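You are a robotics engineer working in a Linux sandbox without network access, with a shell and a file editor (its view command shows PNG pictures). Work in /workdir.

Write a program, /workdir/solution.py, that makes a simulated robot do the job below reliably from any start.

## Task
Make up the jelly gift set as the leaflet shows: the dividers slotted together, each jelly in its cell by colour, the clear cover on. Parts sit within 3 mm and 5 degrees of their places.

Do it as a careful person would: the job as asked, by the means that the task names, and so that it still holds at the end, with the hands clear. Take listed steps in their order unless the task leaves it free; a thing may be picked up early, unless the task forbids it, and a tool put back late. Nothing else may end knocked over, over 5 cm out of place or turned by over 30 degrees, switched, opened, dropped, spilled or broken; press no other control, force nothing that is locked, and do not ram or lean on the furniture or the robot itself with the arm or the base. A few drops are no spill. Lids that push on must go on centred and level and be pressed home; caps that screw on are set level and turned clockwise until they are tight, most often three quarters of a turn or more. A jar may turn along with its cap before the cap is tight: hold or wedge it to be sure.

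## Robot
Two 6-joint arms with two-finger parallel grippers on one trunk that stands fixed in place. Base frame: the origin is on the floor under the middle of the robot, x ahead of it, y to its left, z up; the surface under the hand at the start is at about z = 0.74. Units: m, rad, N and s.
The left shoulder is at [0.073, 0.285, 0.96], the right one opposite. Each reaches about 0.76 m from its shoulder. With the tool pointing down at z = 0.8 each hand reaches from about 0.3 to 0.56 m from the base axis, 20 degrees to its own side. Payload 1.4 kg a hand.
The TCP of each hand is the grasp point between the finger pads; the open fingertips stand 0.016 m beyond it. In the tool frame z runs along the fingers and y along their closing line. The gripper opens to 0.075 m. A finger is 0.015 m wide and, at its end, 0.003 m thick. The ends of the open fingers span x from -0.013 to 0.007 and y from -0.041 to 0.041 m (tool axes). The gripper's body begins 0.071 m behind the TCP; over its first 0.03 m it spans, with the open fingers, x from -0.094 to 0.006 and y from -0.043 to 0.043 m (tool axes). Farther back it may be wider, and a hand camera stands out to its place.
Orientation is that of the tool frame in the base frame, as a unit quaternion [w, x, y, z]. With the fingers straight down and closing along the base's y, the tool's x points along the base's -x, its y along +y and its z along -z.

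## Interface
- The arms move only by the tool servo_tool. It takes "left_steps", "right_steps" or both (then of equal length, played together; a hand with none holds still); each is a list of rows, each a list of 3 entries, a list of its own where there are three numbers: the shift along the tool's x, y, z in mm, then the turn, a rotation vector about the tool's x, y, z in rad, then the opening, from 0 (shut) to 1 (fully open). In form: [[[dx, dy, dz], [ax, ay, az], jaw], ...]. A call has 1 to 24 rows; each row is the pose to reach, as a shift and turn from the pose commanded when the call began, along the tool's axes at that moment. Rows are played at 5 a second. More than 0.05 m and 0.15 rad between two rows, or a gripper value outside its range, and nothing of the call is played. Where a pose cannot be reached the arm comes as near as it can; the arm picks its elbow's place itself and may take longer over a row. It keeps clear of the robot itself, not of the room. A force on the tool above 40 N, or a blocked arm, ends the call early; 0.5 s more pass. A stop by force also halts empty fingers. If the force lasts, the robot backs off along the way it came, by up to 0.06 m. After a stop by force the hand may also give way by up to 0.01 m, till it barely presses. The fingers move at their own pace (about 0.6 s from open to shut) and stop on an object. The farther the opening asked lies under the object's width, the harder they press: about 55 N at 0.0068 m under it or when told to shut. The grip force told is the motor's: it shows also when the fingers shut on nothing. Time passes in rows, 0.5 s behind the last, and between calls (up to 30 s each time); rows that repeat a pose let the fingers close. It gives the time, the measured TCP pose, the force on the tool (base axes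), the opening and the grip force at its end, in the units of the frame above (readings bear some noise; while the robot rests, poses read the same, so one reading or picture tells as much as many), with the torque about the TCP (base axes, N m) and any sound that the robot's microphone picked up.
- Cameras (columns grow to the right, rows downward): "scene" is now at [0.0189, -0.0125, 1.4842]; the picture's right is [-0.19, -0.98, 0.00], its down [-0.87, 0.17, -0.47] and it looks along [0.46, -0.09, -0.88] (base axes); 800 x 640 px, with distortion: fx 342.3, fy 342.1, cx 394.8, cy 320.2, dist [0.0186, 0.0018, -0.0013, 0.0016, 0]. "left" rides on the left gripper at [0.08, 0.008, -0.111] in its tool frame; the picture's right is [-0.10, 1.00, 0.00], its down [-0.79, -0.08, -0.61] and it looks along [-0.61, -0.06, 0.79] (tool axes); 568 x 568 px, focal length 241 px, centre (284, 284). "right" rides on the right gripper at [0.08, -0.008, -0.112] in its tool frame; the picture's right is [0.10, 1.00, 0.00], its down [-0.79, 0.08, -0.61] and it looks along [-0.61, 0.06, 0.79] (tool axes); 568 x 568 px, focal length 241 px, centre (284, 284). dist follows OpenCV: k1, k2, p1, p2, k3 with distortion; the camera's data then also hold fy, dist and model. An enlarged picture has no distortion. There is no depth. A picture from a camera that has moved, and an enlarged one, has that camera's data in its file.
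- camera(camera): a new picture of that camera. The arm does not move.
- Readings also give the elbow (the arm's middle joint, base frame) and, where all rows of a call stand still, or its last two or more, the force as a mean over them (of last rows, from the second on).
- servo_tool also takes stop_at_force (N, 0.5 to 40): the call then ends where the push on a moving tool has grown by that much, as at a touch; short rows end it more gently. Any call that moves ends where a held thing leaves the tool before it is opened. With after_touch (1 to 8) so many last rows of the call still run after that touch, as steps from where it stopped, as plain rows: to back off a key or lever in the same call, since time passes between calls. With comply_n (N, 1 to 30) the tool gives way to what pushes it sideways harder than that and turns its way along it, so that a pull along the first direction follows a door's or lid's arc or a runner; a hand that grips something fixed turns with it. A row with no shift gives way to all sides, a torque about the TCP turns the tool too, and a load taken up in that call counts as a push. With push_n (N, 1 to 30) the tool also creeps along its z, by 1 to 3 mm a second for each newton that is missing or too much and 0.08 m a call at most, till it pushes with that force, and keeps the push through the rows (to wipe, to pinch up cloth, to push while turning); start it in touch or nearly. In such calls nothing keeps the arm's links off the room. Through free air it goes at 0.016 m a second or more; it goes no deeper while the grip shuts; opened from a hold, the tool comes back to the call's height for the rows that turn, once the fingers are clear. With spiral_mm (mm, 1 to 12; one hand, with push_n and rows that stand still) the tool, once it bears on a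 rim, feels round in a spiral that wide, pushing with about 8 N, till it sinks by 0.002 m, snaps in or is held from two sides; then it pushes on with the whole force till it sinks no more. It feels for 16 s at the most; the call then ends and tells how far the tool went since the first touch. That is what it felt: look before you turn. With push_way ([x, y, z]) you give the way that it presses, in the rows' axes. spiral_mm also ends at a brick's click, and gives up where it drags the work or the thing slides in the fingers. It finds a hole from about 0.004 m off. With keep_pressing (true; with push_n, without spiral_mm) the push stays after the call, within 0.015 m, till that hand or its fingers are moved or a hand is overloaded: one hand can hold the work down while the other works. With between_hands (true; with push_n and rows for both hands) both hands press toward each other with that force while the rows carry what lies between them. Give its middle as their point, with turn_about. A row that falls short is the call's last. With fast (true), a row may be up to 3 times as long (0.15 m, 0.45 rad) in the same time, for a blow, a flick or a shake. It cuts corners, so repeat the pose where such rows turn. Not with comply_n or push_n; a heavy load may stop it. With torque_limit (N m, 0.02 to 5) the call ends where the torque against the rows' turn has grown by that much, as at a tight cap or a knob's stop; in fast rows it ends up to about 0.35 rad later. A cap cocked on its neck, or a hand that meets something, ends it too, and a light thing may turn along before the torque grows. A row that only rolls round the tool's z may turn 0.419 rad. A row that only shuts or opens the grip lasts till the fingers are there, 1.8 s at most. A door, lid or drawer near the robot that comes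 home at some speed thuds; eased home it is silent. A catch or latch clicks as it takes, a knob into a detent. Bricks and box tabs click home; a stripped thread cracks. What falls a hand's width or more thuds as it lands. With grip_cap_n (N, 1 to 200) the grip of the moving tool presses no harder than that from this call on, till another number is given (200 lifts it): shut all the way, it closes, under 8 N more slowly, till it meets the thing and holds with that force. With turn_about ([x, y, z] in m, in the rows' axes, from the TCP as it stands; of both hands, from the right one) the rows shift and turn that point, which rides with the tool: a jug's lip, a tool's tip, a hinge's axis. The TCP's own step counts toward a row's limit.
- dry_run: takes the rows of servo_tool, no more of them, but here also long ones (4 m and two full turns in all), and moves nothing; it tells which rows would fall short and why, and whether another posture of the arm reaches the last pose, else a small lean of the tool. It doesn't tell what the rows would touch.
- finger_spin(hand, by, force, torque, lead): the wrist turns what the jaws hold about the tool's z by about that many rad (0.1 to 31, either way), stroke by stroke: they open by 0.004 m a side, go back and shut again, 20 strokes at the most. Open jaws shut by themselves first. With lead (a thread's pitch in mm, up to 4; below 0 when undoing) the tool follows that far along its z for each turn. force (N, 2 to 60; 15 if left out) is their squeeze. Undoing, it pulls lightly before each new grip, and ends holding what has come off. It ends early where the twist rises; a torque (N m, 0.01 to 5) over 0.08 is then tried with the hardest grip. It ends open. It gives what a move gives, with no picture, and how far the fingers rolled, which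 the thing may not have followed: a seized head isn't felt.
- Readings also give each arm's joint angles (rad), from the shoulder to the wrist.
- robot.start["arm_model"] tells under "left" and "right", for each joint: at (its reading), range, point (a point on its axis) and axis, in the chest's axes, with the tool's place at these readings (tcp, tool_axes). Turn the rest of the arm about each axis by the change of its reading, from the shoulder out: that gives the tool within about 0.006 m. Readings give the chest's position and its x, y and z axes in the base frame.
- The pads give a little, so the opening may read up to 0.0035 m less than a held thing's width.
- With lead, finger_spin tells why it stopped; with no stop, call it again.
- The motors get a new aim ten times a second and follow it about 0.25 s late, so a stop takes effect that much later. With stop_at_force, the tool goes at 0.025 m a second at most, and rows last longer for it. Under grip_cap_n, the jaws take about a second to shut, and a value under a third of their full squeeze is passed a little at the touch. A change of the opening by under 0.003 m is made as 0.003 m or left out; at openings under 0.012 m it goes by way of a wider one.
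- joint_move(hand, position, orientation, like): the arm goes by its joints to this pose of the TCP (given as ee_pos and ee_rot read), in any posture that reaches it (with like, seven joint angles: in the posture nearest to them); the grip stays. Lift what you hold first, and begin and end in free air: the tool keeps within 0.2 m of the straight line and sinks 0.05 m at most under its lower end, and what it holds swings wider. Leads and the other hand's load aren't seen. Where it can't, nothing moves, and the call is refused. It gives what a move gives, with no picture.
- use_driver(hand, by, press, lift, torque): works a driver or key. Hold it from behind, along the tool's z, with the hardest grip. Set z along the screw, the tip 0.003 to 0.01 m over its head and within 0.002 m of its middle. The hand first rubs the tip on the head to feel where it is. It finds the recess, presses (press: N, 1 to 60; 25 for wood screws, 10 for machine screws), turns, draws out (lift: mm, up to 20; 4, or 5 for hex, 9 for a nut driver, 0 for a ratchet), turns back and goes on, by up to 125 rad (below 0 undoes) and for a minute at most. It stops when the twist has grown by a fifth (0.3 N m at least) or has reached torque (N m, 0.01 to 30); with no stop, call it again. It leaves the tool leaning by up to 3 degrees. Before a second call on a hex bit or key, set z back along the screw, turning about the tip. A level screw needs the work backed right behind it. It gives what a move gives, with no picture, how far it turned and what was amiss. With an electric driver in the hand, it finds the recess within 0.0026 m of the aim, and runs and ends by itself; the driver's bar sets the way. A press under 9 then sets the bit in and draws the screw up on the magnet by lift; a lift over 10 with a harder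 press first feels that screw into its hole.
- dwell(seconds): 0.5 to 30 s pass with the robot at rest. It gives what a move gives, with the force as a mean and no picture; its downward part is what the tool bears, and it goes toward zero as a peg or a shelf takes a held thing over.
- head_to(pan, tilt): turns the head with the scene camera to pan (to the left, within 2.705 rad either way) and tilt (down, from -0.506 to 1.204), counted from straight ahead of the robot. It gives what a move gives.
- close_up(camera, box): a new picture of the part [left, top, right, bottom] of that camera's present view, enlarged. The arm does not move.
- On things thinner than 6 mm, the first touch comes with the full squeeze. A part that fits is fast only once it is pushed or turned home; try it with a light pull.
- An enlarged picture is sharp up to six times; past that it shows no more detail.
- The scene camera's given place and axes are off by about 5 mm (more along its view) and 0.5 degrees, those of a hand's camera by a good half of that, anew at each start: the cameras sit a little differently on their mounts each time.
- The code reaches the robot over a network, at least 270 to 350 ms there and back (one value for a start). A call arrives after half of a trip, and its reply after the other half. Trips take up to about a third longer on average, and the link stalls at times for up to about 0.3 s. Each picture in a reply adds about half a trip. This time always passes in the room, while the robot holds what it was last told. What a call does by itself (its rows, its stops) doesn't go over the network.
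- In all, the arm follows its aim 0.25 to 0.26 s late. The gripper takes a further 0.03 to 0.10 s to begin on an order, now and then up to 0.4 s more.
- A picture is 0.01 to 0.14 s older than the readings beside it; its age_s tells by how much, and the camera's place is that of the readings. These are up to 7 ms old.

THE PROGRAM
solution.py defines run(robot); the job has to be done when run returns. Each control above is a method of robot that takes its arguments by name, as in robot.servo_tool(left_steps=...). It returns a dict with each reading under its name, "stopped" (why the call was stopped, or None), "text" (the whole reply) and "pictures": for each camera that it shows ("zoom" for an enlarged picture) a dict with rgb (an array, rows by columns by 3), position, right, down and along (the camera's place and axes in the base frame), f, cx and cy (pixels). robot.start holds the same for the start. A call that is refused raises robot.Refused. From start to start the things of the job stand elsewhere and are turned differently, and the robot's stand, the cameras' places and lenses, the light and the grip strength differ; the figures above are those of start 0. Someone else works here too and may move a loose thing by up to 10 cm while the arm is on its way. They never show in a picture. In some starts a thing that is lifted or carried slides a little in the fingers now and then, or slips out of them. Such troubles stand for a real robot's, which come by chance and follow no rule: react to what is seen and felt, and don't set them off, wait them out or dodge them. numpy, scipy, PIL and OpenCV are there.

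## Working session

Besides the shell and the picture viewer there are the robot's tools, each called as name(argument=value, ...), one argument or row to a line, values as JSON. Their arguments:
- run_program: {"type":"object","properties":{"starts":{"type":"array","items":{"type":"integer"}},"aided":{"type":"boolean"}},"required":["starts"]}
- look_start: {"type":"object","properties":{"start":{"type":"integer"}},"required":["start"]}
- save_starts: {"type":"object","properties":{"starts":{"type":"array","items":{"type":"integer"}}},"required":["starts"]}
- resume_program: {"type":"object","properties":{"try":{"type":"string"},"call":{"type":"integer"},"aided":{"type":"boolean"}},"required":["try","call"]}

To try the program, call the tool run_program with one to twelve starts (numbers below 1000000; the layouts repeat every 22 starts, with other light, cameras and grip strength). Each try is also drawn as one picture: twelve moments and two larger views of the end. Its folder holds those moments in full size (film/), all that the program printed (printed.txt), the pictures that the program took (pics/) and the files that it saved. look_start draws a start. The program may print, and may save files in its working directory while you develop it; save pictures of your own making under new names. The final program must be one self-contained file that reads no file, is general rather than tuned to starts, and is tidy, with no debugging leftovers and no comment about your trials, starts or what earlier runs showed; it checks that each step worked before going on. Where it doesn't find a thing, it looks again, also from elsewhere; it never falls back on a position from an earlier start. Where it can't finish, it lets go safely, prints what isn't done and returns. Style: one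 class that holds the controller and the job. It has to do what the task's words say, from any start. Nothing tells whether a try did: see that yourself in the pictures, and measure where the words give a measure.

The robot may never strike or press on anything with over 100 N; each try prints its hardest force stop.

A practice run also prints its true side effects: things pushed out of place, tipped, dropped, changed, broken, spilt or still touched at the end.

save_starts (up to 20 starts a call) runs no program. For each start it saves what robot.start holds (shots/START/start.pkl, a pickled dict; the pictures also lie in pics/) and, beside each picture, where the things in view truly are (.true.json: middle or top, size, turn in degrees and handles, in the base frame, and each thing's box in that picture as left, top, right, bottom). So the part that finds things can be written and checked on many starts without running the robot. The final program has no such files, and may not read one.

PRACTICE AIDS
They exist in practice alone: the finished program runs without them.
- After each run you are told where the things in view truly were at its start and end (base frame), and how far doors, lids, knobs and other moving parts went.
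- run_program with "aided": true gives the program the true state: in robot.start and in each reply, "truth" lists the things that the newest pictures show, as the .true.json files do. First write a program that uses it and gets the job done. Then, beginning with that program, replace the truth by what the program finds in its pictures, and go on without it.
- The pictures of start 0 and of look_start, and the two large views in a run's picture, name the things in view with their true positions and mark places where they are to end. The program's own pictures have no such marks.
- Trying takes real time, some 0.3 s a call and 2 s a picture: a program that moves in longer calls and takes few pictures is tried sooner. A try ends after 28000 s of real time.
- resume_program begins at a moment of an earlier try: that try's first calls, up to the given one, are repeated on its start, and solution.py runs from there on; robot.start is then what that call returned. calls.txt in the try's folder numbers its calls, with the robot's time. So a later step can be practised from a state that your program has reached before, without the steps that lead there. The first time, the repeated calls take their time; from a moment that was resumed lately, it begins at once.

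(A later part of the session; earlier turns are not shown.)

```bash
cd /workdir && cat src/7a_sensing.py src/7b_choosing.py
```

```text
    # ------------------------------------------------------------ looking

    def picture(self, camera, part=None):
        """A view tied to its camera. A hand's picture also tells the hand's place most exactly."""
        reply = self.robot.close_up(camera=camera, box=part) if part else self.robot.camera(camera=camera)
        view = view_of(reply["pictures"]["zoom" if part else camera])
        view.arm, view.chain = self.arms.get(camera), [(view.stated, self.scene_states, np.eye(6))]
        if view.arm:
            view.arm.read = view.stated @ inverse(view.arm.camera)
            view.chain = self.chain(view.arm) + [(view.arm.camera, view.arm.mount, np.eye(6))]
        return view

    def close_up(self, camera, points):
        """An enlarged picture that holds these points."""
        lens, arm = self.lenses[camera], self.arms.get(camera)
        eye = self.where(arm) @ arm.camera if arm else lens.stated
        spots = np.clip(pixels(lens, moved(inverse(eye), points)), 0, lens.size)
        low = np.minimum(spots.min(0), lens.size - 60)
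        return self.picture(camera, np.r_[low, np.maximum(spots.max(0), low + 60)].astype(int).tolist())

    def side_views(self, spot):
        """Enlarged pictures of a spot from the head and from the hands that watch."""
        cameras = ["scene"] + [hand for hand, arm in self.arms.items() if arm.parked and arm.trained and not arm.held]
        return [self.close_up(camera, spot + 0.13 * np.vstack([np.eye(3), -np.eye(3)])) for camera in cameras]

    def study(self, views):
        """Matches all things in the views, the large and near ones first, and notes their best support."""
        shares = {id(thing): [] for thing in self.things}
        for view in views:
            eye = self.eye(view)[:3, 3]
            for thing in sorted(self.things, key=lambda t: np.linalg.norm(self.where(t)[:3, 3] - eye) / t.shape.radius):
                if thing is not self.load:
                    shares[id(thing)].append(self.observe(view, thing))
        if thing := self.load:
            slid = partial(self.loosen, thing, TWIST if thing.kind == "cover" else SLIDE)
            shares[id(thing)] = self.observe_any(thing, views, [(lambda: None, 0)] + [(slid, 0.15)] * (len(views) > 1))
        for thing in self.things:
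            thing.support = max((share for share in shares[id(thing)] if share is not None), default=None)

    def in_tray(self, point):
        return self.tray.found and (abs(moved(inverse(self.where(self.tray)), point)[:2]) < (0.11, 0.083)).all()

    def slots(self, kind):
        """The rack for a kind of thing, if it has one, with the pose of each slot in it."""
        return [(rack, upright(0, 0.036 * (k - (PARTS[kind] - 1) / 2), RACK_FLOOR))
                for rack in self.things if rack.kind == kind + " rack" for k in range(PARTS[kind])]

    def taken(self, thing, T):
        """Whether another thing of its sort is where this one would be at T."""
        shape, sort = thing.shape, thing.kind.split()[-1]
        return any((abs(moved(inverse(self.where(other)) @ T, shape.middle) - shape.middle) < shape.high - shape.middle + 0.01).all()
                   for other in self.things if other is not thing and other.kind.split()[-1] == sort)

    def guesses(self, thing, sights):
        """Where a lost thing may stand: at patches that look like it, a divider also in its rack or the tray."""
        before = self.where(thing)
        likely = [self.where(rack) @ slot for rack, slot in self.slots(thing.kind)]
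        if thing.kind in DIVIDERS and self.in_tray(before[:3, 3]):
            likely.insert(0, before)
        for x, y, yaw in [*((*T[:2, 3], yaw_of(T)) for T in likely), *patches(thing.kind, sights, 5)]:
            height = FLOOR if self.in_tray((x, y, TABLE)) else RACK_FLOOR * (thing.kind in DIVIDERS)
            yield upright(x, y, TABLE + height, yaw_of(before) + wrapped(yaw - yaw_of(before), np.pi))

    def check_find(self, thing, T, view, standing):
        """Looks at a find from the sides: what a view shows at T may also lie on something, or be tipped over."""
        views, parent = self.side_views(T[:3, 3]) + [view] * bool(view.arm), thing.parent
        hypotheses = [(lambda: None, 0)] * standing
        if len(views) == 1 or (standing and min(self.observe_any(thing, views, hypotheses), default=0) > CLEAR):
            return standing
        ray, middle = T[:3, 3] + (0, 0, PATCHES[thing.kind][1]) - self.eye(view)[:3, 3], pose(thing.shape.middle)
        for level, R in product((0, 0.022, 0.044), [np.eye(3)] + TIPPED * (thing.kind in JELLY_RGB)):
            other = pose(ray * level / ray[2]) @ T @ middle @ pose(R=R) @ inverse(middle)
            hypotheses.append((partial(self.restate, thing, other, ASTRAY, parent), 0.25))
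        shares = self.observe_any(thing, views, hypotheses, orders=1)
        return standing or sum(share > CLEAR for share in shares) >= 2

    def search(self, thing, sights, astray):
        """Tries the places where a thing may be, until one has its edges. One that is astray needn't stand."""
        for T in self.guesses(thing, sights):
            if self.taken(thing, T):
                continue
            anywhere = flat(0.1, 1e-3 if thing.kind in JELLY_RGB else 0.7)
            self.restate(thing, T, anywhere, self.tray if self.in_tray(T[:3, 3]) else None)
            off_centre = [abs(pixels(view, moved(inverse(camera), T[:3, 3])) / view.size - 0.5).max()
                          for view, camera, _ in sights]
            view = sights[np.argmin(off_centre)][0]
            found = bool((self.observe(view, thing, spread=0.05) or 0) >= SUPPORT)
            if found:
                self.rematch(thing, [view])
            if thing.may_stray and (found or astray):
                found = self.check_find(thing, T, view, found)
            if found and not self.taken(thing, self.where(thing)):
                thing.found, thing.home = True, self.where(thing)
                thing.may_stray |= thing.kind in JELLY_RGB
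                return

    def rematch(self, thing, views):
        """Matches a thing where it was and farther off; not so the dividers, which stand close and look alike."""
        hypotheses = [(partial(self.loosen, thing, flat(0.001, 0.005)), 0)]
        if thing.kind not in DIVIDERS:
            hypotheses.append((partial(self.loosen, thing, flat(0.012, 1e-3 if thing.kind in JELLY_RGB else 0.05)), 0.15))
        return bool(max(self.observe_any(thing, views, hypotheses, orders=1), default=1) > DOUBT)

    def take_stock(self, views, checking):
        """Searches for what is lost; when checking, first finds out if each loose thing is where it was."""
        tints = [tints_of(view) for view in views]
        closed = self.closed()
        for thing in self.roster:
            fixed = self.holder(thing) or (self.seated(thing) and thing.kind != "cover" and (closed or thing.kind in DIVIDERS))
            if checking and thing.found and not fixed:
                thing.found = self.rematch(thing, views)
            for astray in sorted({False, thing.may_stray}):
                if not thing.found:
                    self.search(thing, [(view, self.eye(view), tint) for view, tint in zip(views, tints)], astray)
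        return [(view, self.eye(view), tint) for view, tint in zip(views, tints)]

    def survey(self):
        """Takes stock with the arms out of the way. For a part that the head doesn't see, the hands go looking."""
        for arm in self.arms.values():
            self.park(arm)
        views = [self.close_up("scene", box((0.2, 0.82), ys, (TABLE + 0.02,))) for ys in ((-0.15, 0.47), (-0.64, -0.05))]
        self.ground = ground_from(self.take_stock(views, checking=True), self.bodies(self.load))
        for arm in self.arms.values():
            for spot in LOOKOUTS[arm.hand]:
                if not arm.held and any(not thing.found for thing in self.roster if thing.kind in GRASPS):
                    self.travel(arm, self.viewpoint(arm, np.array(spot), 0, 0.6, 0.95))
                    view = self.picture(arm.hand)
                    self.study([view])
                    self.take_stock([view], checking=False)
            self.park(arm)
        require(self.tray.found, "the tray is not to be seen")
    # ------------------------------------------------------------ choosing

    def levels(self, *without):
        heights = height_map(self.ground, self.bodies(*without))
        return [widened(heights, mm) for mm, _ in CLEARANCES]

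    def reach_costs(self, tools):
        """For each arm, a cost that grows toward the joints' limits, at these poses or a little above."""
        margins = np.array([[joint_margin(joints_for(hand, raised(tools, height)) - self.mean[arm.offsets])
                             for hand, arm in self.arms.items()] for height in (0, CARRY)]).min(0)
        return np.where(margins > 0.03, 0.2 / np.maximum(margins, 0.03), np.inf)

    def hold_costs(self, grasps, T, levels, releasing=False):
        """By arm, grasp and turn, the cost of having the hand at a thing that stands at T."""
        tools = T @ grasps.turns @ grasps.tools[:, None]
        costs = self.reach_costs(tools)
        for width in set(grasps.widths):
            chosen = np.isfinite(costs).any(0) & (grasps.widths == width)[:, None]
            costs[:, chosen] += room_cost(levels, tools[chosen], width + (grasps.release if releasing else grasps.opening))
        for setback in self.setbacks:
            near = np.linalg.norm(tools[..., :2, 3] - setback[:2, 3], axis=-1) < 0.025
            costs += SETBACK_COST * near * ((tools[..., :3, :3] * setback[:3, :3]).sum((-2, -1)) > 2.9)
        return costs

    def tipped(self, thing):
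        return thing.kind in JELLY_RGB and lean_of(self.where(thing)) > 0.4

    def picks(self, thing, levels):
        """The grasps of a thing and their costs. One that is held has only the grasp that it lies in."""
        grasps, arm = TIPPED_GRASPS if self.tipped(thing) else GRASPS[thing.kind], self.holder(thing)
        if not arm:
            return grasps, self.hold_costs(grasps, self.where(thing), levels)
        grip = inverse(self.where(thing)) @ self.where(arm)
        costs = np.full((2, 1, len(grasps.turns)), np.inf)
        costs[list(SIDE).index(arm.hand), 0, 0] = 0
        return Record(**vars(grasps) | dict(tools=grip[None], widths=np.array([arm.way.width]), costs=0)), costs

    def transfer(self, thing, grasps, picks, goal, base, levels):
        """The cheapest way to take a thing to a goal, which is given relative to a base."""
        puts = self.hold_costs(grasps, self.where(base) @ goal, levels, releasing=True)
        total = grasps.costs + picks.min(2) + puts.min(2)
        best = side, grasp = np.unravel_index(total.argmin(), total.shape)
        before, after = grasps.turns[picks[best].argmin()], grasps.turns[puts[best].argmin()]
        return Record(thing=thing, arm=list(self.arms.values())[side], cost=total[best], width=grasps.widths[grasp],
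                      grip=before @ grasps.tools[grasp], goal=goal @ after @ inverse(before), base=base, lowest=-np.inf)

    def rests(self, thing, levels):
        """Where a thing can be set down, each (base, pose): a divider in its rack, anything else on the table.

        A tipped jelly may also be laid down again, turned so that it can be stood up from there."""
        if thing.kind in DIVIDERS:
            return [(rack, slot) for rack, slot in self.slots(thing.kind) if not self.taken(thing, self.where(rack) @ slot)]
        spots = np.array([upright(x, y, TABLE, yaw) for x in np.arange(0.3, 0.63, 0.02)
                          for y in np.arange(-0.5, 0.35, 0.02) for yaw in np.radians(range(0, 360, 15))])
        spots, heights = np.random.default_rng(0).permutation(spots), widened(levels[-1], 6)
        rests = list(spots[depth_in(heights, spots, footprint(thing.shape)) < 0.001][:60])
        if self.tipped(thing):
            rests += list(spots[depth_in(heights, spots, 2.5 * footprint(thing.shape)) < 0.001][:120] @ ON_ITS_SIDE)
        return [(None, rest) for rest in rests]

    def detour(self, thing, place=None):
        """The cheapest way to set a thing down so that it can be grasped anew, and then be taken to a place."""
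        levels, fresh = self.levels(thing), GRASPS[thing.kind]
        grasps, picks = self.picks(thing, levels)
        puts = self.hold_costs(fresh, self.where(self.tray) @ place.T, levels, releasing=True).min(2) if place else 0
        ways = [Record(cost=np.inf)]
        for base, rest in self.rests(thing, levels) if np.isfinite(picks.min() + np.min(puts)) else []:
            ways.append(self.transfer(thing, grasps, picks, rest, base, levels))
            T = self.where(base) @ rest
            onward = (fresh.costs + self.hold_costs(fresh, T, levels).min(2) + puts).min()
            away = np.linalg.norm((T - thing.home)[:2, 3])
            ways[-1].cost += onward + DETOUR_COST + LYING_COST * (lean_of(T) > 1) + 2 * away
        return min(ways, key=lambda way: way.cost)

    def direct(self, thing, place):
        levels = self.levels(thing)
        return self.transfer(thing, *self.picks(thing, levels), place.T, self.tray, levels)

    def misfit(self, thing, place):
        """How far a thing is from a place, as a share of what is allowed."""
        T = inverse(self.where(self.tray) @ place.T) @ self.where(thing)
        turn = lean_of(T) if thing.kind in JELLY_RGB else np.hypot(lean_of(T), wrapped(yaw_of(T), np.pi))
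        return max(np.linalg.norm(moved(T, thing.shape.middle) - thing.shape.middle) / 0.003, turn / np.radians(5))

    def fills(self, thing, place):
        return thing.kind == place.kind and self.misfit(thing, place) < (KEPT if thing.accepted else FIT)

    def seated(self, thing):
        return any(self.fills(thing, place) for step in self.steps for place in step)

    def closed(self):
        return any(thing.kind == "cover" and self.seated(thing) for thing in self.things)

    def astray(self, thing):
        """Whether a part is neither in its place nor standing where parts wait."""
        T = self.where(thing)
        odd = thing.parent is self.tray or T[2, 3] > TABLE + 0.012 or lean_of(T) > 0.2
        return odd and thing.kind in GRASPS and not self.seated(thing)

    def open_places(self):
        """What is left to fill, step by step."""
        steps = [[place for place in step if not any(self.fills(thing, place) for thing in self.things)]
                 for step in self.steps]
        return [step for step in steps if step]

    def next_way(self, step, first):
        """Fills a step from its far end, so that the hand needn't reach over what is already in.

        A thing that has to come first goes to the nearest of its places."""
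        tray = self.where(self.tray)
        loose = [first] if first else [thing for thing in self.things if not self.seated(thing)]
        step = sorted(step, key=lambda place: self.misfit(first, place) if first
                      else -np.linalg.norm((tray @ place.T)[:3, 3] - shoulder("right")))
        best = Record(cost=np.inf)
        for way_to, place in product((self.direct, self.detour), step):
            if best.cost >= EASY and (way_to == self.direct or place.kind not in DIVIDERS):
                ways = [way_to(thing, place) for thing in loose if thing.kind == place.kind]
                best = min([best, *ways], key=lambda way: way.cost)
        return best

    def plan(self, steps):
        """What to do next. A part that is held or astray comes first, and is set down if it can't be placed."""
        first = self.load or next(filter(self.astray, self.things), None)
        lying = first and not self.load and self.tipped(first)
        way = self.detour(first) if lying else self.next_way(steps[0], first)
        if not first and (way.cost >= EASY or len(steps) == len(self.steps)):
            way = self.better_stand() or way
        if first and np.isinf(way.cost):
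            way = self.detour(first)
        require(np.isfinite(way.cost), f"there is no way to place the {(first or steps[0][0]).kind}")
        return way

    def better_stand(self):
        """A way to draw the tray a little, if the places that are left are hard to reach where it is."""
        now = self.where(self.tray)
        levels = self.levels(self.tray, *(thing for thing in self.things if thing.parent is self.tray))
        shifts = [(x, y) for x, y in product(np.arange(-3, 4) * 0.013, repeat=2) if np.hypot(x, y) < 0.042]
        stands = np.array([now] + [pose((x, y, 0)) @ self.tray.home @ upright(0, 0, 0, yaw)
                                   for x, y in shifts for yaw in np.radians(range(-24, 25, 8))])
        steps = np.array([step_between(now, stand) for stand in stands])
        costs = 2 + 20 * np.linalg.norm(steps[:, :2], axis=1) + 2 * abs(steps[:, 5])
        for share in (0.5, 1):
            passed = np.array([now @ nudge(share * step) for step in steps])
            costs[depth_in(levels[1], passed, footprint(self.tray.shape)) > 0.03] = np.inf
        costs[0] = 0
        for place in sum(self.open_places(), []):
            costs += np.minimum(self.place_costs(place, stands), 40) * (0.3 if place.kind in JELLY_RGB else 1)
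        grasps, picks = self.picks(self.tray, self.levels(self.tray))
        for k in np.argsort(costs)[:np.sum(costs < costs[0])]:
            way = self.transfer(self.tray, grasps, picks, stands[k], None, levels)
            if way.cost < EASY:
                return way

    def place_costs(self, place, stands):
        """Roughly what it would cost to fill a place, for each of these poses of the tray."""
        grasps, thinned = GRASPS[place.kind], 3 if place.kind in JELLY_RGB else 1
        tools = stands[:, None, None] @ place.T @ grasps.turns[::thinned] @ grasps.tools[:, None]
        puts = grasps.costs + self.reach_costs(tools).min(3)
        picks = [self.picks(thing, self.levels(thing))[1].min(2)[:, None] for thing in self.things
                 if thing.kind == place.kind not in JELLY_RGB and not self.seated(thing)]
        return np.max([(pick + puts).min((0, 2)) for pick in picks or [0]], axis=0)
```

```bash
cd /workdir && cat src/8_moving.py src/9_job.py; cat dev/hooks.py dev/build.sh
```

```text
    # ------------------------------------------------------------ moving

    def true_pose(self, arm, command):
        q = joints_for(arm.hand, command)
        return self.follow(self.arm_chain(arm, q), self.mean)[0] @ inverse(link_poses(arm.hand, q)[-1]) @ command

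    def command_for(self, arm, T):
        """The pose to command so that the tool truly comes to T."""
        command = T
        for _ in range(4):
            command = command @ inverse(self.true_pose(arm, command)) @ T
        return command

    def play(self, arm, commands, **options):
        """Sends the tool through commanded poses. Gives the reason if it was stopped.

        Rows count from the last command. A stop resets it; the readings after that tell to what."""
        arm.parked, commands = False, [reachable(arm.hand, T) for T in commands]
        for part in (commands[k:k + 24] for k in range(0, len(commands), 24)):
            steps = [step_between(arm.command, T) for T in part]
            rows = [[(1000 * step[:3]).tolist(), step[3:].tolist(), arm.jaw] for step in steps]
            reply = self.robot.servo_tool(**{arm.hand + "_steps": rows}, **options)
            self.note(reply)
            if reply["stopped"] or "out of reach" in reply["text"]:
                arm.command, arm.moves = arm.read, 1
                return reply["stopped"] or "out of reach"
            arm.command = part[-1]
            if not options:
                arm.moves = min(arm.moves + 1, 20)
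                arm.command = arm.command @ nudge(step_between(arm.command, arm.read) / arm.moves)

    def move(self, arm, *poses, pace=0.015, **options):
        """Goes through true poses on straight lines, and lets the arm come to rest."""
        rows = path_through([arm.command] + [self.command_for(arm, T) for T in poses], pace)
        return self.play(arm, rows + rows[-1:] * 2, **options)

    def travel(self, arm, T):
        """Goes to a pose by the joints, high enough to clear all that stands on the table."""
        end = self.command_for(arm, T)
        first, last = joints_for(arm.hand, arm.command), joints_for(arm.hand, end)
        between = np.linspace(first, last, int(abs(last - first).max() / 0.07) + 2)[1:-1]
        path = [arm.command, *(link_poses(arm.hand, q)[-1] for q in between), end]
        points = gripper_points(round(arm.width if arm.held else OPEN * arm.jaw, 3))
        if arm.held:
            points = np.vstack([points, moved(arm.held.T, footprint(arm.held.shape))])
        heights = widened(height_map(self.ground, self.bodies(arm.held)), 12)
        rise = depth_in(heights, np.array([self.true_pose(arm, P) for P in path_through(path, 0.015)]), points).max() + 0.01
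        if rise > 0.002:
            path = [path[0], *(raised(P, rise) for P in (path[0], *path, end)), end]
        stop = self.play(arm, path_through(path + [end] * 2, 0.025 if arm.held else 0.04))
        require(not stop, f"the {arm.hand} arm was stopped on its way: {stop}")

    def set_fingers(self, arm, width, squeeze=200):
        arm.jaw = min(1.0, float(width) / OPEN)
        self.play(arm, [arm.command], grip_cap_n=squeeze)

    def let_go(self, arm, width):
        """Opens the fingers, but not so that they wedge themselves between two walls."""
        self.set_fingers(arm, width)
        if arm.width < width - 0.002:
            self.set_fingers(arm, max(arm.width - 0.003, 0.0))
        arm.held = None

    def park(self, arm):
        if not arm.parked:
            self.travel(arm, (ASIDE if arm.held else WATCHING)[arm.hand])
            arm.parked = True

    def viewpoint(self, arm, spot, turn, tilt, height):
        """A pose in easy reach from which the hand's camera sees a spot."""
        out = spot[:2] - shoulder(arm.hand)[:2]
        heading = np.arctan2(out[1], out[0]) + turn
        near = spot[:2] - (0.02 + 0.15 * tilt) * np.array([np.cos(heading), np.sin(heading)])
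        for back in np.arange(0, 0.4, 0.02):
            T = tool_pose((*(near - back * unit(out)), height), heading, tilt)
            if joint_margin(joints_for(arm.hand, T)) > 0.2:
                break
        return T

    def train(self, arm):
        """Learns an arm's errors by looking at the tray and at its own fingertips in several postures."""
        arm.jaw, tips, matched = 1.0, self.new_thing("fingertips", arm, pose()), 0
        for turn, tilt, height in TRAINING:
            self.travel(arm, self.viewpoint(arm, self.where(self.tray)[:3, 3], SIDE[arm.hand] * turn, tilt, height))
            view = self.picture(arm.hand)
            if (self.observe(view, self.tray) or 0) >= SUPPORT:
                self.study([view])
                self.observe(self.picture(arm.hand, FINGERTIP_BOX), tips)
                matched += 1
        self.park(arm)
        arm.trained = matched >= 2
        require(arm.trained, f"the {arm.hand} hand's camera doesn't see the tray")

    # ------------------------------------------------------------ handling

    def look(self, arm, thing):
        """Looks with the hand's camera, and from the sides too if the hand holds something or misses the thing."""
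        views = [self.picture(arm.hand)]
        if not arm.held:
            self.study(views)
        if arm.held or (thing.support or 0) < SUPPORT:
            self.study(self.side_views(self.where(arm.held or thing)[:3, 3]) + views * bool(arm.held))
        thing.found = bool(thing.support is None or thing.support >= SUPPORT or thing is arm.held)
        require(thing.found, f"the {thing.kind} is not where it should be")

    def miss(self, arm, target):
        """How far the tool, or the corners of what it holds, are from a target: sideways and in height."""
        T, points = self.where(arm), np.zeros((1, 3))
        if arm.held:
            points = moved(inverse(T) @ self.where(arm.held), box(*zip(arm.held.shape.low, arm.held.shape.high)))
        misses = moved(T, points) - moved(target, points)
        return np.linalg.norm(misses[:, :2], axis=1).max(), abs(misses[:, 2]).max()

    def come_down(self, arm, target, tolerance, thing):
        """Lowers the tool onto a target that each look may shift. Gives the offset of the aim that met it.

        Small steps stick in the joints, so each try begins higher up."""
        trim = np.zeros(6)
        for attempt in range(6):
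            aim = target() @ nudge(trim)
            top = raised(aim, max(self.where(arm)[2, 3] - aim[2, 3], 0.008))
            stop = self.move(arm, top, top, aim, pace=0.005, stop_at_force=TOUCH)
            require(not stop, f"the {arm.hand} hand was stopped: {stop}")
            self.look(arm, thing)
            sideways, upward = self.miss(arm, target())
            if max(sideways / tolerance, upward / max(tolerance, 0.003)) < 1 + 0.25 * attempt:
                return trim
            trim = (trim - step_between(aim, self.where(arm))) / 2
        raise RuntimeError(f"the {arm.hand} hand doesn't get to its place")

    def take(self, way):
        arm, thing = way.arm, way.thing
        arm.jaw = float(way.width + GRASPS[thing.kind].opening) / OPEN
        self.travel(arm, raised(self.where(thing) @ way.grip, HOVER))
        self.loosen(thing, flat(0.002, 0.01))
        thing.may_stray, thing.accepted = thing is not self.tray, False
        self.look(arm, thing)
        self.come_down(arm, lambda: self.where(thing) @ way.grip, 0.002, thing)
        self.set_fingers(arm, 0, squeeze=25 if thing.kind in JELLY_RGB else 200)
        view = self.picture(arm.hand)
        free = (1, 0, 1, 1, 1, 1) if thing.kind in JELLY_RGB else (1, 0, 1, 0, 1, 0)
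        grip = way.grip @ nudge(step_between(self.where(thing) @ way.grip, self.where(arm)) * free)
        arm.held, arm.way = thing, way
        self.restate(thing, self.where(arm) @ inverse(grip), GRIPPED, arm)
        self.check_hold(arm)
        self.study([view])

    @staticmethod
    def holds(arm):
        return arm.width > 0.001 and abs(arm.width - arm.way.width) < 0.005

    def check_hold(self, arm):
        require(self.holds(arm), f"the {arm.held.kind} is not in the fingers")

    def tool_for(self, way, height):
        """Where the tool has to be for the held thing to be so high over its goal."""
        goal = raised(self.where(way.base) @ way.goal, max(height, way.lowest))
        return goal @ inverse(self.where(way.thing)) @ self.where(way.arm)

    def check_room(self, way):
        """Finds how low the fingers may go and still open, with the thing as it now lies in them."""
        way.lowest = -np.inf
        points = gripper_points(round(way.width + GRASPS[way.thing.kind].release, 4))
        way.lowest = float(depth_in(self.levels(way.thing)[0], self.tool_for(way, 0)[None], points)[0]) + 0.002
        require(way.lowest < 0.018, f"the {way.thing.kind} lies badly in the fingers")

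    def lower(self, way, trim, heights, gap):
        """Lowers the held thing to one height after the other, until all of it is within a gap of its goal."""
        for height in heights:
            if self.miss(way.arm, self.tool_for(way, 0))[1] > gap:
                self.move(way.arm, self.tool_for(way, height) @ nudge(trim), pace=0.004, stop_at_force=TOUCH)
                self.check_hold(way.arm)
                self.loosen(self.tray, flat(0.001, 0.005))
                self.look(way.arm, way.base or way.thing)
        return self.miss(way.arm, self.tool_for(way, 0))[1] < max(gap, 0.008)

    def insert(self, way):
        """Lines the held thing up over its goal and lowers it. Tells if it went in."""
        height, tolerance = (0.008, 0.006) if not way.base else (0.0, 0.0012) if way.thing.kind in JELLY_RGB else (0.034, 0.001)
        trim = self.come_down(way.arm, lambda: self.tool_for(way, height), tolerance, way.base or way.thing)
        return self.lower(way, trim, (0.02, 0.016), 0.0255) and self.lower(way, trim, (-0.001, -0.005), 0.002)

    def put(self, way):
        arm, thing = way.arm, way.thing
        hover = 0.046 if thing.kind in DIVIDERS else CARRY
        for _ in range(4):
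            stop = self.move(arm, raised(self.where(arm), max(TABLE + FLOOR + hover - self.where(thing)[2, 3], 0)))
            require(not stop, f"the {thing.kind} doesn't come up: {stop}")
            self.travel(arm, self.tool_for(way, hover))
            self.check_hold(arm)
            self.loosen(self.tray, flat(0.001, 0.005))
            self.look(arm, way.base or thing)
            self.check_room(way)
            if self.insert(way):
                return self.release(way)
        raise RuntimeError(f"the {thing.kind} doesn't go in")

    def drag(self, way):
        self.move(way.arm, self.tool_for(way, 0), pace=0.008, stop_at_force=TOUCH)
        self.release(way)

    def release(self, way):
        arm, thing = way.arm, way.thing
        T = self.where(thing)
        self.let_go(arm, way.width + GRASPS[thing.kind].release)
        if way.base:
            self.restate(thing, self.where(way.base) @ way.goal, STOOD if thing.kind in JELLY_RGB else SLOTTED, way.base)
            for other in self.things:
                if other.parent is self.tray and other.kind in JELLY_RGB:
                    self.loosen(other, flat(0.0005, 0.001))
            self.loosen(self.tray, flat(0.001, 0.005))
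        else:
            turn = rotation_vector(T[:3, :3] @ way.goal[:3, :3].T) * (0, 0, 1)
            self.restate(thing, pose((*T[:2, 3], way.goal[2, 3]), rotation(turn) @ way.goal[:3, :3]), flat(0.003, 0.03))
        self.move(arm, raised(self.where(arm), HOVER), pace=0.008)
        self.look(arm, thing)
        thing.accepted = self.seated(thing)

    # ------------------------------------------------------------ the job

    def carry_out(self, way):
        for other in self.arms.values():
            if other is not way.arm:
                self.park(other)
        if not way.arm.held:
            self.take(way)
        self.drag(way) if way.thing is self.tray else self.put(way)

    def withdraw(self, arm):
        """Lifts a hand clear after a trouble. It keeps what it holds, unless that is the tray."""
        thing = arm.held
        if thing and (thing is self.tray or not self.holds(arm)):
            T = self.where(thing)
            self.let_go(arm, min(arm.width + 0.012, OPEN))
            thing.found = thing is self.tray
            self.restate(thing, T, flat(0.003, 0.03))
        if not arm.parked and self.where(arm)[2, 3] < TABLE + 0.17:
            self.move(arm, raised(self.where(arm), HOVER), pace=0.008)

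    def get_ready(self):
        for arm in self.arms.values():
            self.withdraw(arm)
        self.survey()
        for arm in self.arms.values():
            if not arm.trained:
                self.train(arm)

    def finish(self):
        """Sets down what is still held, takes the hands away and tells what isn't done."""
        if self.load:
            with suppress(*self.troubles):
                way = self.detour(self.load)
                require(np.isfinite(way.cost), "there is no free spot")
                self.carry_out(way)
        for arm in self.arms.values():
            with suppress(*self.troubles):
                if arm.held:
                    self.move(arm, raised(self.where(arm), TABLE - self.where(arm.held)[2, 3]), stop_at_force=TOUCH)
                    self.let_go(arm, min(arm.width + 0.012, OPEN))
                self.withdraw(arm)
                self.park(arm)
        left = [place.kind for step in self.open_places() for place in step]
        print("Not done: " + ", ".join(left) if left else "The gift set is made up.")

    def work(self):
        """Fills place after place. It takes stock at first, after each trouble, before the cover and at the end."""
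        sure = False
        for _ in range(ROUNDS):
            try:
                if not sure:
                    self.get_ready()
                if self.closed() or len(self.setbacks) > TROUBLES:
                    break
                self.carry_out(self.plan(self.open_places()))
                sure = len(self.open_places()) > 1
            except self.troubles as trouble:
                print(trouble)
                self.setbacks.append(self.where(min(self.arms.values(), key=lambda arm: arm.parked)))
                sure = False
        self.finish()


def run(robot):
    GiftSet(robot).work()


# ================= DEV HOOKS (never part of the final program) =================
import pickle as _pickle, time as _time, traceback as _tb, builtins as _bi, sys as _sys
_LOG = []; _REC = []; _N = [0, 0.0]
def _log(*a): _LOG.append('%3d %4.0fs ' % tuple(_N) + ' '.join(str(x) for x in a))
def print(*a): _log('PRINT', *a); _bi.print('[%d]' % _N[0], *a)
def _r(v, k=1e3, n=1): return '(' + ' '.join('%.*f' % (n, x * k) for x in np.ravel(v)) + ')'
def _d(s): return _r(s[:3]) + _r(s[3:], 57.3)
class _Robot:
    def __init__(s, robot):
        s.r = robot; s.start = robot.start; s.Refused = getattr(robot, 'Refused', KeyError); s.truth = None
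        _REC.append(('start', {}, s.strip(robot.start)))
    def strip(s, r):
        r = dict(r); r['pictures'] = {c: {k: v for k, v in p.items() if k != 'rgb'} for c, p in r.get('pictures', {}).items()}; return r
    def __getattr__(s, name):
        def call(**kw):
            r = getattr(s.r, name)(**kw); _N[0] += 1; _N[1] = r.get('time', _N[1]); _REC.append((name, kw, s.strip(r))); s.truth = r.get('truth')
            if name == 'servo_tool':
                h = 'left' if 'left_steps' in kw else 'right'; rows = kw[h + '_steps']
                extra = [l for l in r['text'].split('\n') if not l.startswith(('time', 'left', 'right', 'chest', 'head', 'stop')) or 'out of reach' in l]
                _log('   servo', h[0], len(rows), _r(rows[-1][0], 1), 'F' + _r(r[h + '_contact_force'], 1, 0), 'w%.1f' % (r[h + '_width'] * 1e3), *extra, r['stopped'] or '')
            return r
        return call
def _wrap(name, after=None, before=None):
    if not hasattr(GiftSet, name): return
    f = getattr(GiftSet, name)
    def g(self, *a, **k):
        if before: before(self, *a, **k)
        r = f(self, *a, **k)
        if after: after(self, r, *a, **k)
        return r
    setattr(GiftSet, name, g)
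def _short(t): return t.kind[:2] + t.kind[5:7] * (' ' in t.kind)
_SH = {}
def _study(self, r, views):
    _log('   see', ''.join(v.arm.hand[0] if v.arm else 's' for v in views), ' '.join('%s%s%s' % (_short(t), '*' * (t is self.load) + "'" * (t.parent is self.tray), '/'.join('-' if x is None else '%d' % (x * 100) for x in _SH[id(t)]) if t is self.load or t is self.tray else '%d' % (t.support * 100)) for t in self.things if t.support is not None and (t is self.load or t is self.tray or (_W[0] and t is _W[0].thing) or t.support < .45 and t.kind not in DIVIDERS and t.parent is not None)))
_wrap('study', before=lambda s, views: _SH.update({id(s.tray): []}))
def _any(s, r, thing, views, *a, **k):
    _SH[id(thing)] = r
    if not s.holder(thing) and (len(views) > 2 or len(a[0]) > 2): _log('  find', thing.kind, len(a[0]), [int(x * 100) for x in r], _r(moved(s.where(thing), thing.shape.middle), 1e3, 0), _true(s, thing))
_wrap('observe_any', _any)
def _fit(self, t):
    ps = [p for s in self.steps for p in s if p.kind == t.kind]
    if not ps: return ''
    p = min(ps, key=lambda p: self.misfit(t, p)); T = inverse(self.where(self.tray) @ p.T) @ self.where(t)
    return '%s %.2f%s' % (_short(t), self.misfit(t, p), _r(moved(T, t.shape.middle) - t.shape.middle) + '%.1f' % np.degrees(lean_of(T)))
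def _way(self, way):
    _W[0] = way
    T = self.where(way.thing) @ way.grip
    _log('WAY', way.thing.kind, way.arm.hand, 'cost %.1f tilt %.0f' % (way.cost, np.degrees(np.arccos(-T[2, 2]))), 'from', _r(T[:3, 3], 1e3, 0), 'to', _r((self.where(way.base) @ way.goal)[:3, 3], 1e3, 0), '' if way.base else 'TABLE')
_wrap('study', _study); _wrap('carry_out', before=_way)
_wrap('survey', lambda s, r, *a, **k: _log('SURVEY missing', [t.kind for t in s.roster if not t.found]))
_W = [None]
def _true(s, t):
    tr = s.robot.truth or []; c = moved(s.where(t), t.shape.middle); c0 = moved(s.where(s.tray), s.tray.shape.middle)
    a = [x for x in tr if x['name'].startswith(t.kind)]; b = [x for x in tr if 'tray' in x['name']]
    if not a or not b: return ''
    a = min(a, key=lambda x: np.linalg.norm(x['centre'] - c))
    return 'est-true ' + _r(s.where(s.tray)[:3, :3].T @ ((c - c0) - (np.array(a['centre']) - b[0]['centre']))) + ' tilt %.1f/%d' % (np.degrees(lean_of(s.where(t))), a['tilt'])
def _miss(s, r, arm, target):
    w = _W[0]; _log('  miss', _r(r), *(['h%.1f' % ((s.where(w.thing)[2, 3] - .746) * 1e3), 'inhand', _d(step_between(pose(), inverse(s.where(arm)) @ s.where(w.thing) @ w.grip)), _true(s, w.thing)] if arm.held else []))
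_wrap('miss', _miss)
_wrap('release', lambda s, r, way, *a, **k: _log('  FIT', _fit(s, way.thing), _true(s, way.thing)))
_obs = GiftSet.observe
def _observe(self, view, thing, *a, **k):
    r = _obs(self, view, thing, *a, **k)
    if thing.kind == 'fingertips': _log('   tips', r and round(r, 2))
    if thing is self.tray and id(thing) in _SH: _SH[id(thing)].append(r)
    return r
GiftSet.observe = _observe
def _lay(job, rng):
    """practice set-up: gently lays a jelly on its side somewhere"""
    t = [x for x in job.things if x.kind in JELLY_RGB][rng.integers(12)]
    for step in range(rng.integers(1, 3)):
        levels = job.levels(t); tipped, job.tipped = job.tipped, lambda x: True
        grasps, picks = job.picks(t, levels); rests = [r for _, r in job.rests(t, levels) if lean_of(r) > 1 and r[1, 3] < -0.15]; del job.tipped
        ways = [w for w in (job.transfer(t, grasps, picks, r, None, levels) for r in rests) if w.cost < 14]
        if ways: job.carry_out(ways[rng.integers(len(ways))])
    _log('LAID', t.kind, _true(job, t)); t.found = False
    return t
def _lay_test(job):
    rng = np.random.default_rng(int(job.robot.start['right_ee_pos'][0] * 1e4)); job.get_ready()
    for n in range(_LAY):
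        t = _lay(job, rng); job.get_ready()
        for k in range(4):
            if not job.astray(t): break
            try: job.carry_out(job.plan(job.open_places()))
            except job.troubles as e: print(e); job.get_ready()
        print('stood' if not job.astray(t) else 'NOT STOOD', k, _true(job, t))
def run(robot):
    job = GiftSet.__new__(GiftSet) if '_STATE' in globals() else GiftSet(_Robot(robot)); t = _time.process_time(); run.job = job
    if '_STATE' in globals():
        import base64, zlib
        D = _pickle.loads(zlib.decompress(base64.b64decode(_STATE))); D.update(robot=_Robot(robot), troubles=(RuntimeError, robot.Refused)); fresh = dict(accepted=False); job.__dict__ = D
        for x in job.roster: x.shape = SHAPES[x.kind]; [vars(x).setdefault(k, v) for k, v in fresh.items()]
        job.note(robot.start)
    try: _lay_test(job) if '_LAY' in globals() else job.work()
    except Exception: print(_tb.format_exc()[-900:])
    finally:
        try:
            fits = [_fit(job, t) for t in job.things if t.kind in GRASPS and t is not job.tray]; _log('END', *fits)
            _bi.print('calls %d, %.0f s, cpu %.0f s; found %d; misfits' % (*_N, _time.process_time() - t, len(job.things)), ' '.join(f.split('(')[0].replace(' ', '') for f in fits))
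        finally:
            open('log.txt', 'w').write('\n'.join(_LOG) + '\n'); _pickle.dump(_REC, open('rec.pkl', 'wb'))
#!/bin/bash
# build.sh [final]
cd /workdir; export LC_ALL=C
if [ "$1" = final ]; then cat src/*.py > solution.py; else cat src/*.py dev/hooks.py > solution.py; fi
python3 -c "import ast;ast.parse(open('solution.py').read())" && wc -l solution.py
```

```bash
cd /workdir && W=170 dev/L 022_start64 25 50; echo ...; W=170 dev/L 022_start64 168 182;  echo ...; W=170 dev/L 022_start64 192 200; echo; W=170 dev/L 022_start64 216 222; echo; W=170 dev/L 022_start64 276 282
```

```text
25 see r tr58
26 tips 0.71
27 servo r 23 (-46.8 -70.9 26.9) F(-3 -2 -1) w75.0 
28 see r tr65
29 tips 0.73
30 servo r 19 (22.1 82.5 -4.9) F(2 1 0) w75.0 
31 see r tr53
32 tips 0.68
33 servo r 24 (198.4 -267.8 -367.8) F(-0 1 -2) w75.0 
34 servo r 3 (5.7 1.4 -15.0) F(-0 -0 0) w75.0 
34 WAY tray right cost 0.6 tilt 10 from (469 -100 776) to (499 21 740) TABLE
35 servo r 24 (-137.2 247.8 348.7) F(-6 -2 -0) w20.5 
36 servo r 5 (12.3 73.0 35.7) F(-3 -2 -0) w20.5 
37 see r tr0
39 see sl tr0/2
39 PRINT the tray is not where it should be
40 servo r 8 (-8.6 0.7 -39.5) F(0 0 -1) w20.5 
41 servo r 24 (153.0 -395.2 -208.9) F(1 -2 2) w20.5 
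42 servo r 5 (20.7 2.6 -31.7) F(1 -2 1) w20.5 
44 SURVEY missing []
44 WAY tray right cost 0.8 tilt 20 from (524 -133 775) to (548 -13 740) TABLE
45 servo r 24 (-157.2 219.2 383.9) F(-6 -3 0) w20.5 
46 servo r 4 (5.8 53.6 22.1) F(-2 -0 0) w20.5 
47 see r tr57
48 servo r 13 (15.2 -2.4 38.0) F(-1 -2 0) w20.5 
49 see r tr50
49 miss (0.6 2.2)
50 servo r 1 (0.0 -0.0 -0.0) F(2 1 1) w6.5 
...
170 see slr tr63/64/53 sh*81/45
170 miss (1.2 26.5) h25.2 ih (2.0 -0.1 1.0)(0.1 0.1 -0.0) et (0.0 -0.4 0.4) tilt 0.7/1
171 servo r 4 (2.4 0.5 4.4) F(-3 -2 3) w2.0 
174 see slr tr37/15/35 sh*50/68
174 PRINT the tray is not where it should be
175 servo r 9 (-41.5 -0.5 -24.6) F(2 2 -1) w2.0 
176 servo r 24 (113.3 -372.6 -160.2) F(0 -0 -1) w2.0 
177 servo r 20 (127.1 -218.2 -90.1) F(1 -0 -0) w2.0 
179 SURVEY missing []
179 WAY short right cost 0.6 tilt 11 from (300 -580 879) to (574 -64 746) 
180 servo r 3 (0.5 0.2 0.7) F(1 0 0) w2.0 
181 servo r 24 (-3.3 343.7 17.3) F(5 -0 -0) w2.0 
182 servo r 20 (14.0 298.0 -4.5) F(-0 1 1) w2.0 
...
193 see slr tr59/71/56 sh*70/48
193 miss (1.4 26.5) h25.4 ih (0.0 -0.0 0.1)(0.0 0.0 -0.0) et (0.4 -1.0 -0.4) tilt 0.6/1
194 servo r 4 (2.9 0.2 4.0) F(-4 -1 4) w2.0 
197 see slr tr10/23/39 sh*57/37
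197 PRINT the tray is not where it should be
198 servo r 9 (-41.6 -0.9 -24.8) F(-0 -0 -1) w2.0 
199 servo r 24 (143.7 -350.7 -200.4) F(4 -1 -2) w2.0 
200 servo r 16 (105.3 -173.7 -74.8) F(2 -1 0) w2.0 

216 see slr tr60/71/54 sh*69/56
216 miss (1.2 26.2) h25.2 ih (1.5 -0.0 0.5)(0.0 0.2 0.0) et (0.2 -1.2 0.4) tilt 0.5/1
217 servo r 4 (2.5 0.1 4.0) F(-2 -2 3) w2.0 
220 see slr tr16/25/39 sh*52/49
220 PRINT the tray is not where it should be
221 servo r 9 (-41.6 -1.3 -24.4) F(0 0 -1) w2.0 
222 servo r 24 (145.7 -351.7 -204.6) F(-1 -0 -2) w2.0 

276 see slr tr35/64/62 sh*82/74
276 miss (1.6 27.4) h25.1 ih (1.0 -0.1 0.1)(-0.2 -0.3 -0.1) et (-0.6 -0.7 0.5) tilt 1.3/1
277 servo r 4 (0.1 0.4 6.0) F(-4 -1 2) w2.0 
280 see slr tr36/20/36 sh*70
280 PRINT the tray is not where it should be
281 servo r 8 (-36.8 -1.5 -30.3) F(0 0 -2) w2.0 
282 servo r 24 (120.4 -361.7 -131.5) F(5 -1 -0) w2.0 
```

```bash
cd /workdir && W=170 dev/L 022_start57 495 560
```

```text
495 servo r 1 (0.0 0.0 0.0) F(-2 -1 -0) w51.3 
496 servo r 8 (-18.4 -1.2 -38.0) F(0 -0 -0) w51.3 
497 see r tr63 or'92
497 FIT or 0.56(1.1 1.2 0.2)0.4 et (0.1 -0.9 0.2) tilt 0.4/0
498 servo r 7 (-17.0 -1.2 -35.7) F(2 1 0) w51.3 
499 servo r 24 (300.6 -219.1 -310.5) F(-0 -1 0) w51.3 
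501 SURVEY missing []
501 WAY cover left cost 3.8 tilt 50 from (617 204 810) to (600 -70 746) 
502 servo l 22 (-87.7 -49.9 413.5) F(0 -0 1) w61.6 
503 see l tr37 co85 or'29 pu'34 gr'41
504 servo l 13 (31.6 -0.2 26.2) F(-0 -0 1) w61.6 
505 see l tr25 co79 or'17 pu'30 gr'24 ye'33
505 miss (1.5 1.9)
506 servo l 1 (0.0 -0.0 -0.0) F(0 0 2) w45.8 
507 see l tr25 co*79 or'20 pu'27 gr'37 ye'30 re'44
508 servo l 7 (-46.5 1.7 -42.5) F(0 -0 -3) w45.8 
509 servo l 22 (-48.3 -264.9 37.6) F(-1 0 0) w0.0 STOP8 the held thing left the t
509 PRINT the left arm was stopped on its way: STOP8 the held thing left the t
510 servo l 1 (0.0 0.0 -0.0) F(0 -0 0) w12.0 
511 servo l 8 (-30.4 1.5 -26.1) F(1 -0 -1) w12.0 
512 servo l 18 (96.6 176.8 -402.5) F(1 2 1) w12.0 
517 find cover 1 [32, 1, 0] (662 140 775) 
517 find cover 4 [81, 80, 76] (640 131 801) 
517 SURVEY missing []
517 WAY cover left cost 3.9 tilt 51 from (635 140 834) to (600 -70 746) 
518 servo l 20 (-139.9 -97.7 423.8) F(-1 1 0) w61.6 
519 see l tr34 co85 or'39 pu'30 gr'40 re'39
520 servo l 13 (30.5 9.5 27.4) F(0 0 2) w61.6 
521 see l tr36 co79 or'24 pu'24 gr'39 re'28
521 miss (1.3 1.5)
522 servo l 1 (0.0 0.0 -0.0) F(0 1 1) w45.8 
523 see l tr37 co*76 or'24 pu'20 gr'37 re'29
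524 servo l 5 (-27.1 -8.0 -23.2) F(3 -0 -2) w45.8 
525 servo l 22 (16.0 -207.0 32.1) F(-2 1 -1) w45.8 
528 see srl tr60/60/60 co*82/74/81 or'41 re'44
529 servo l 8 (14.9 0.7 13.0) F(-0 -0 0) w45.8 
532 see srl tr61/50/68 co*80/76/79 or'35 pu'38 re'39
532 miss (4.7 2.5) h33.0 ih (0.8 -0.7 0.2)(-0.0 0.0 -0.2) 
533 servo l 7 (-1.1 0.6 0.9) F(-2 1 -1) w45.8 
536 see srl tr59/51/74 co*79/81/80 or'32 pu'36 re'36
536 miss (3.8 3.1) h32.6 ih (0.8 -0.7 0.1)(-0.0 0.0 -0.2) 
537 servo l 7 (-2.0 -0.8 0.4) F(-0 1 -1) w45.8 
540 see srl tr51/53/65 co*76/83/82 pu'36 re'44
540 miss (0.9 1.3) h34.1 ih (0.8 -0.7 0.1)(0.0 0.0 -0.2) 
540 miss (0.9 34.5) h34.1 ih (0.8 -0.7 0.1)(0.0 0.0 -0.2) 
541 servo l 6 (11.0 -0.0 9.1) F(-2 3 -1) w45.8 
544 see srl tr63/51/75 co*80/73/83 or'33 pu'24 re'27
544 miss (1.1 21.1) h20.5 ih (0.8 -0.7 0.1)(-0.0 0.0 -0.2) 
544 miss (1.1 21.1) h20.5 ih (0.8 -0.7 0.1)(-0.0 0.0 -0.2) 
544 miss (1.1 21.1) h20.5 ih (0.8 -0.7 0.1)(-0.0 0.0 -0.2) 
545 servo l 8 (16.1 -1.1 13.4) F(0 1 -0) w45.8 
548 see srl tr65/57/88 co*73/85/83 or'24 pu'29 re'31
548 miss (1.2 1.1) h1.2 ih (0.8 -0.7 0.1)(-0.0 0.0 -0.2) 
548 miss (1.2 1.1) h1.2 ih (0.8 -0.7 0.1)(-0.0 0.0 -0.2) 
549 servo l 1 (0.0 0.0 0.0) F(2 -1 0) w59.8 
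550 servo l 8 (-31.8 0.0 -27.7) F(-1 2 -1) w59.8 
551 see l tr70 co'84 or'32 pu'29 gr'34 re'41 re'36
551 FIT co 0.14(0.1 -0.1 -0.4)0.1 
552 servo l 8 (-32.0 0.8 -25.8) F(-4 3 -1) w59.8 
553 servo l 24 (121.5 321.9 -454.4) F(2 2 2) w59.8 
554 servo l 2 (-0.3 0.1 -0.0) F(-0 0 -0) w59.8 
556 SURVEY missing []
556 PRINT The gift set is made up.
556 END co 0.21(-0.2 -0.4 -0.4)0.2 sh 0.04(0.1 0.1 0.0)0.1 sh 0.06(-0.1 0.1 -0.0)0.0 sh 0.20(-0.5 0.4 0.0)0.1 lo 0.12(-0.4 -0.0 0.1)0.1 lo 0.12(0.2 -0.3 0.0)0.1 or 0.57(0
```

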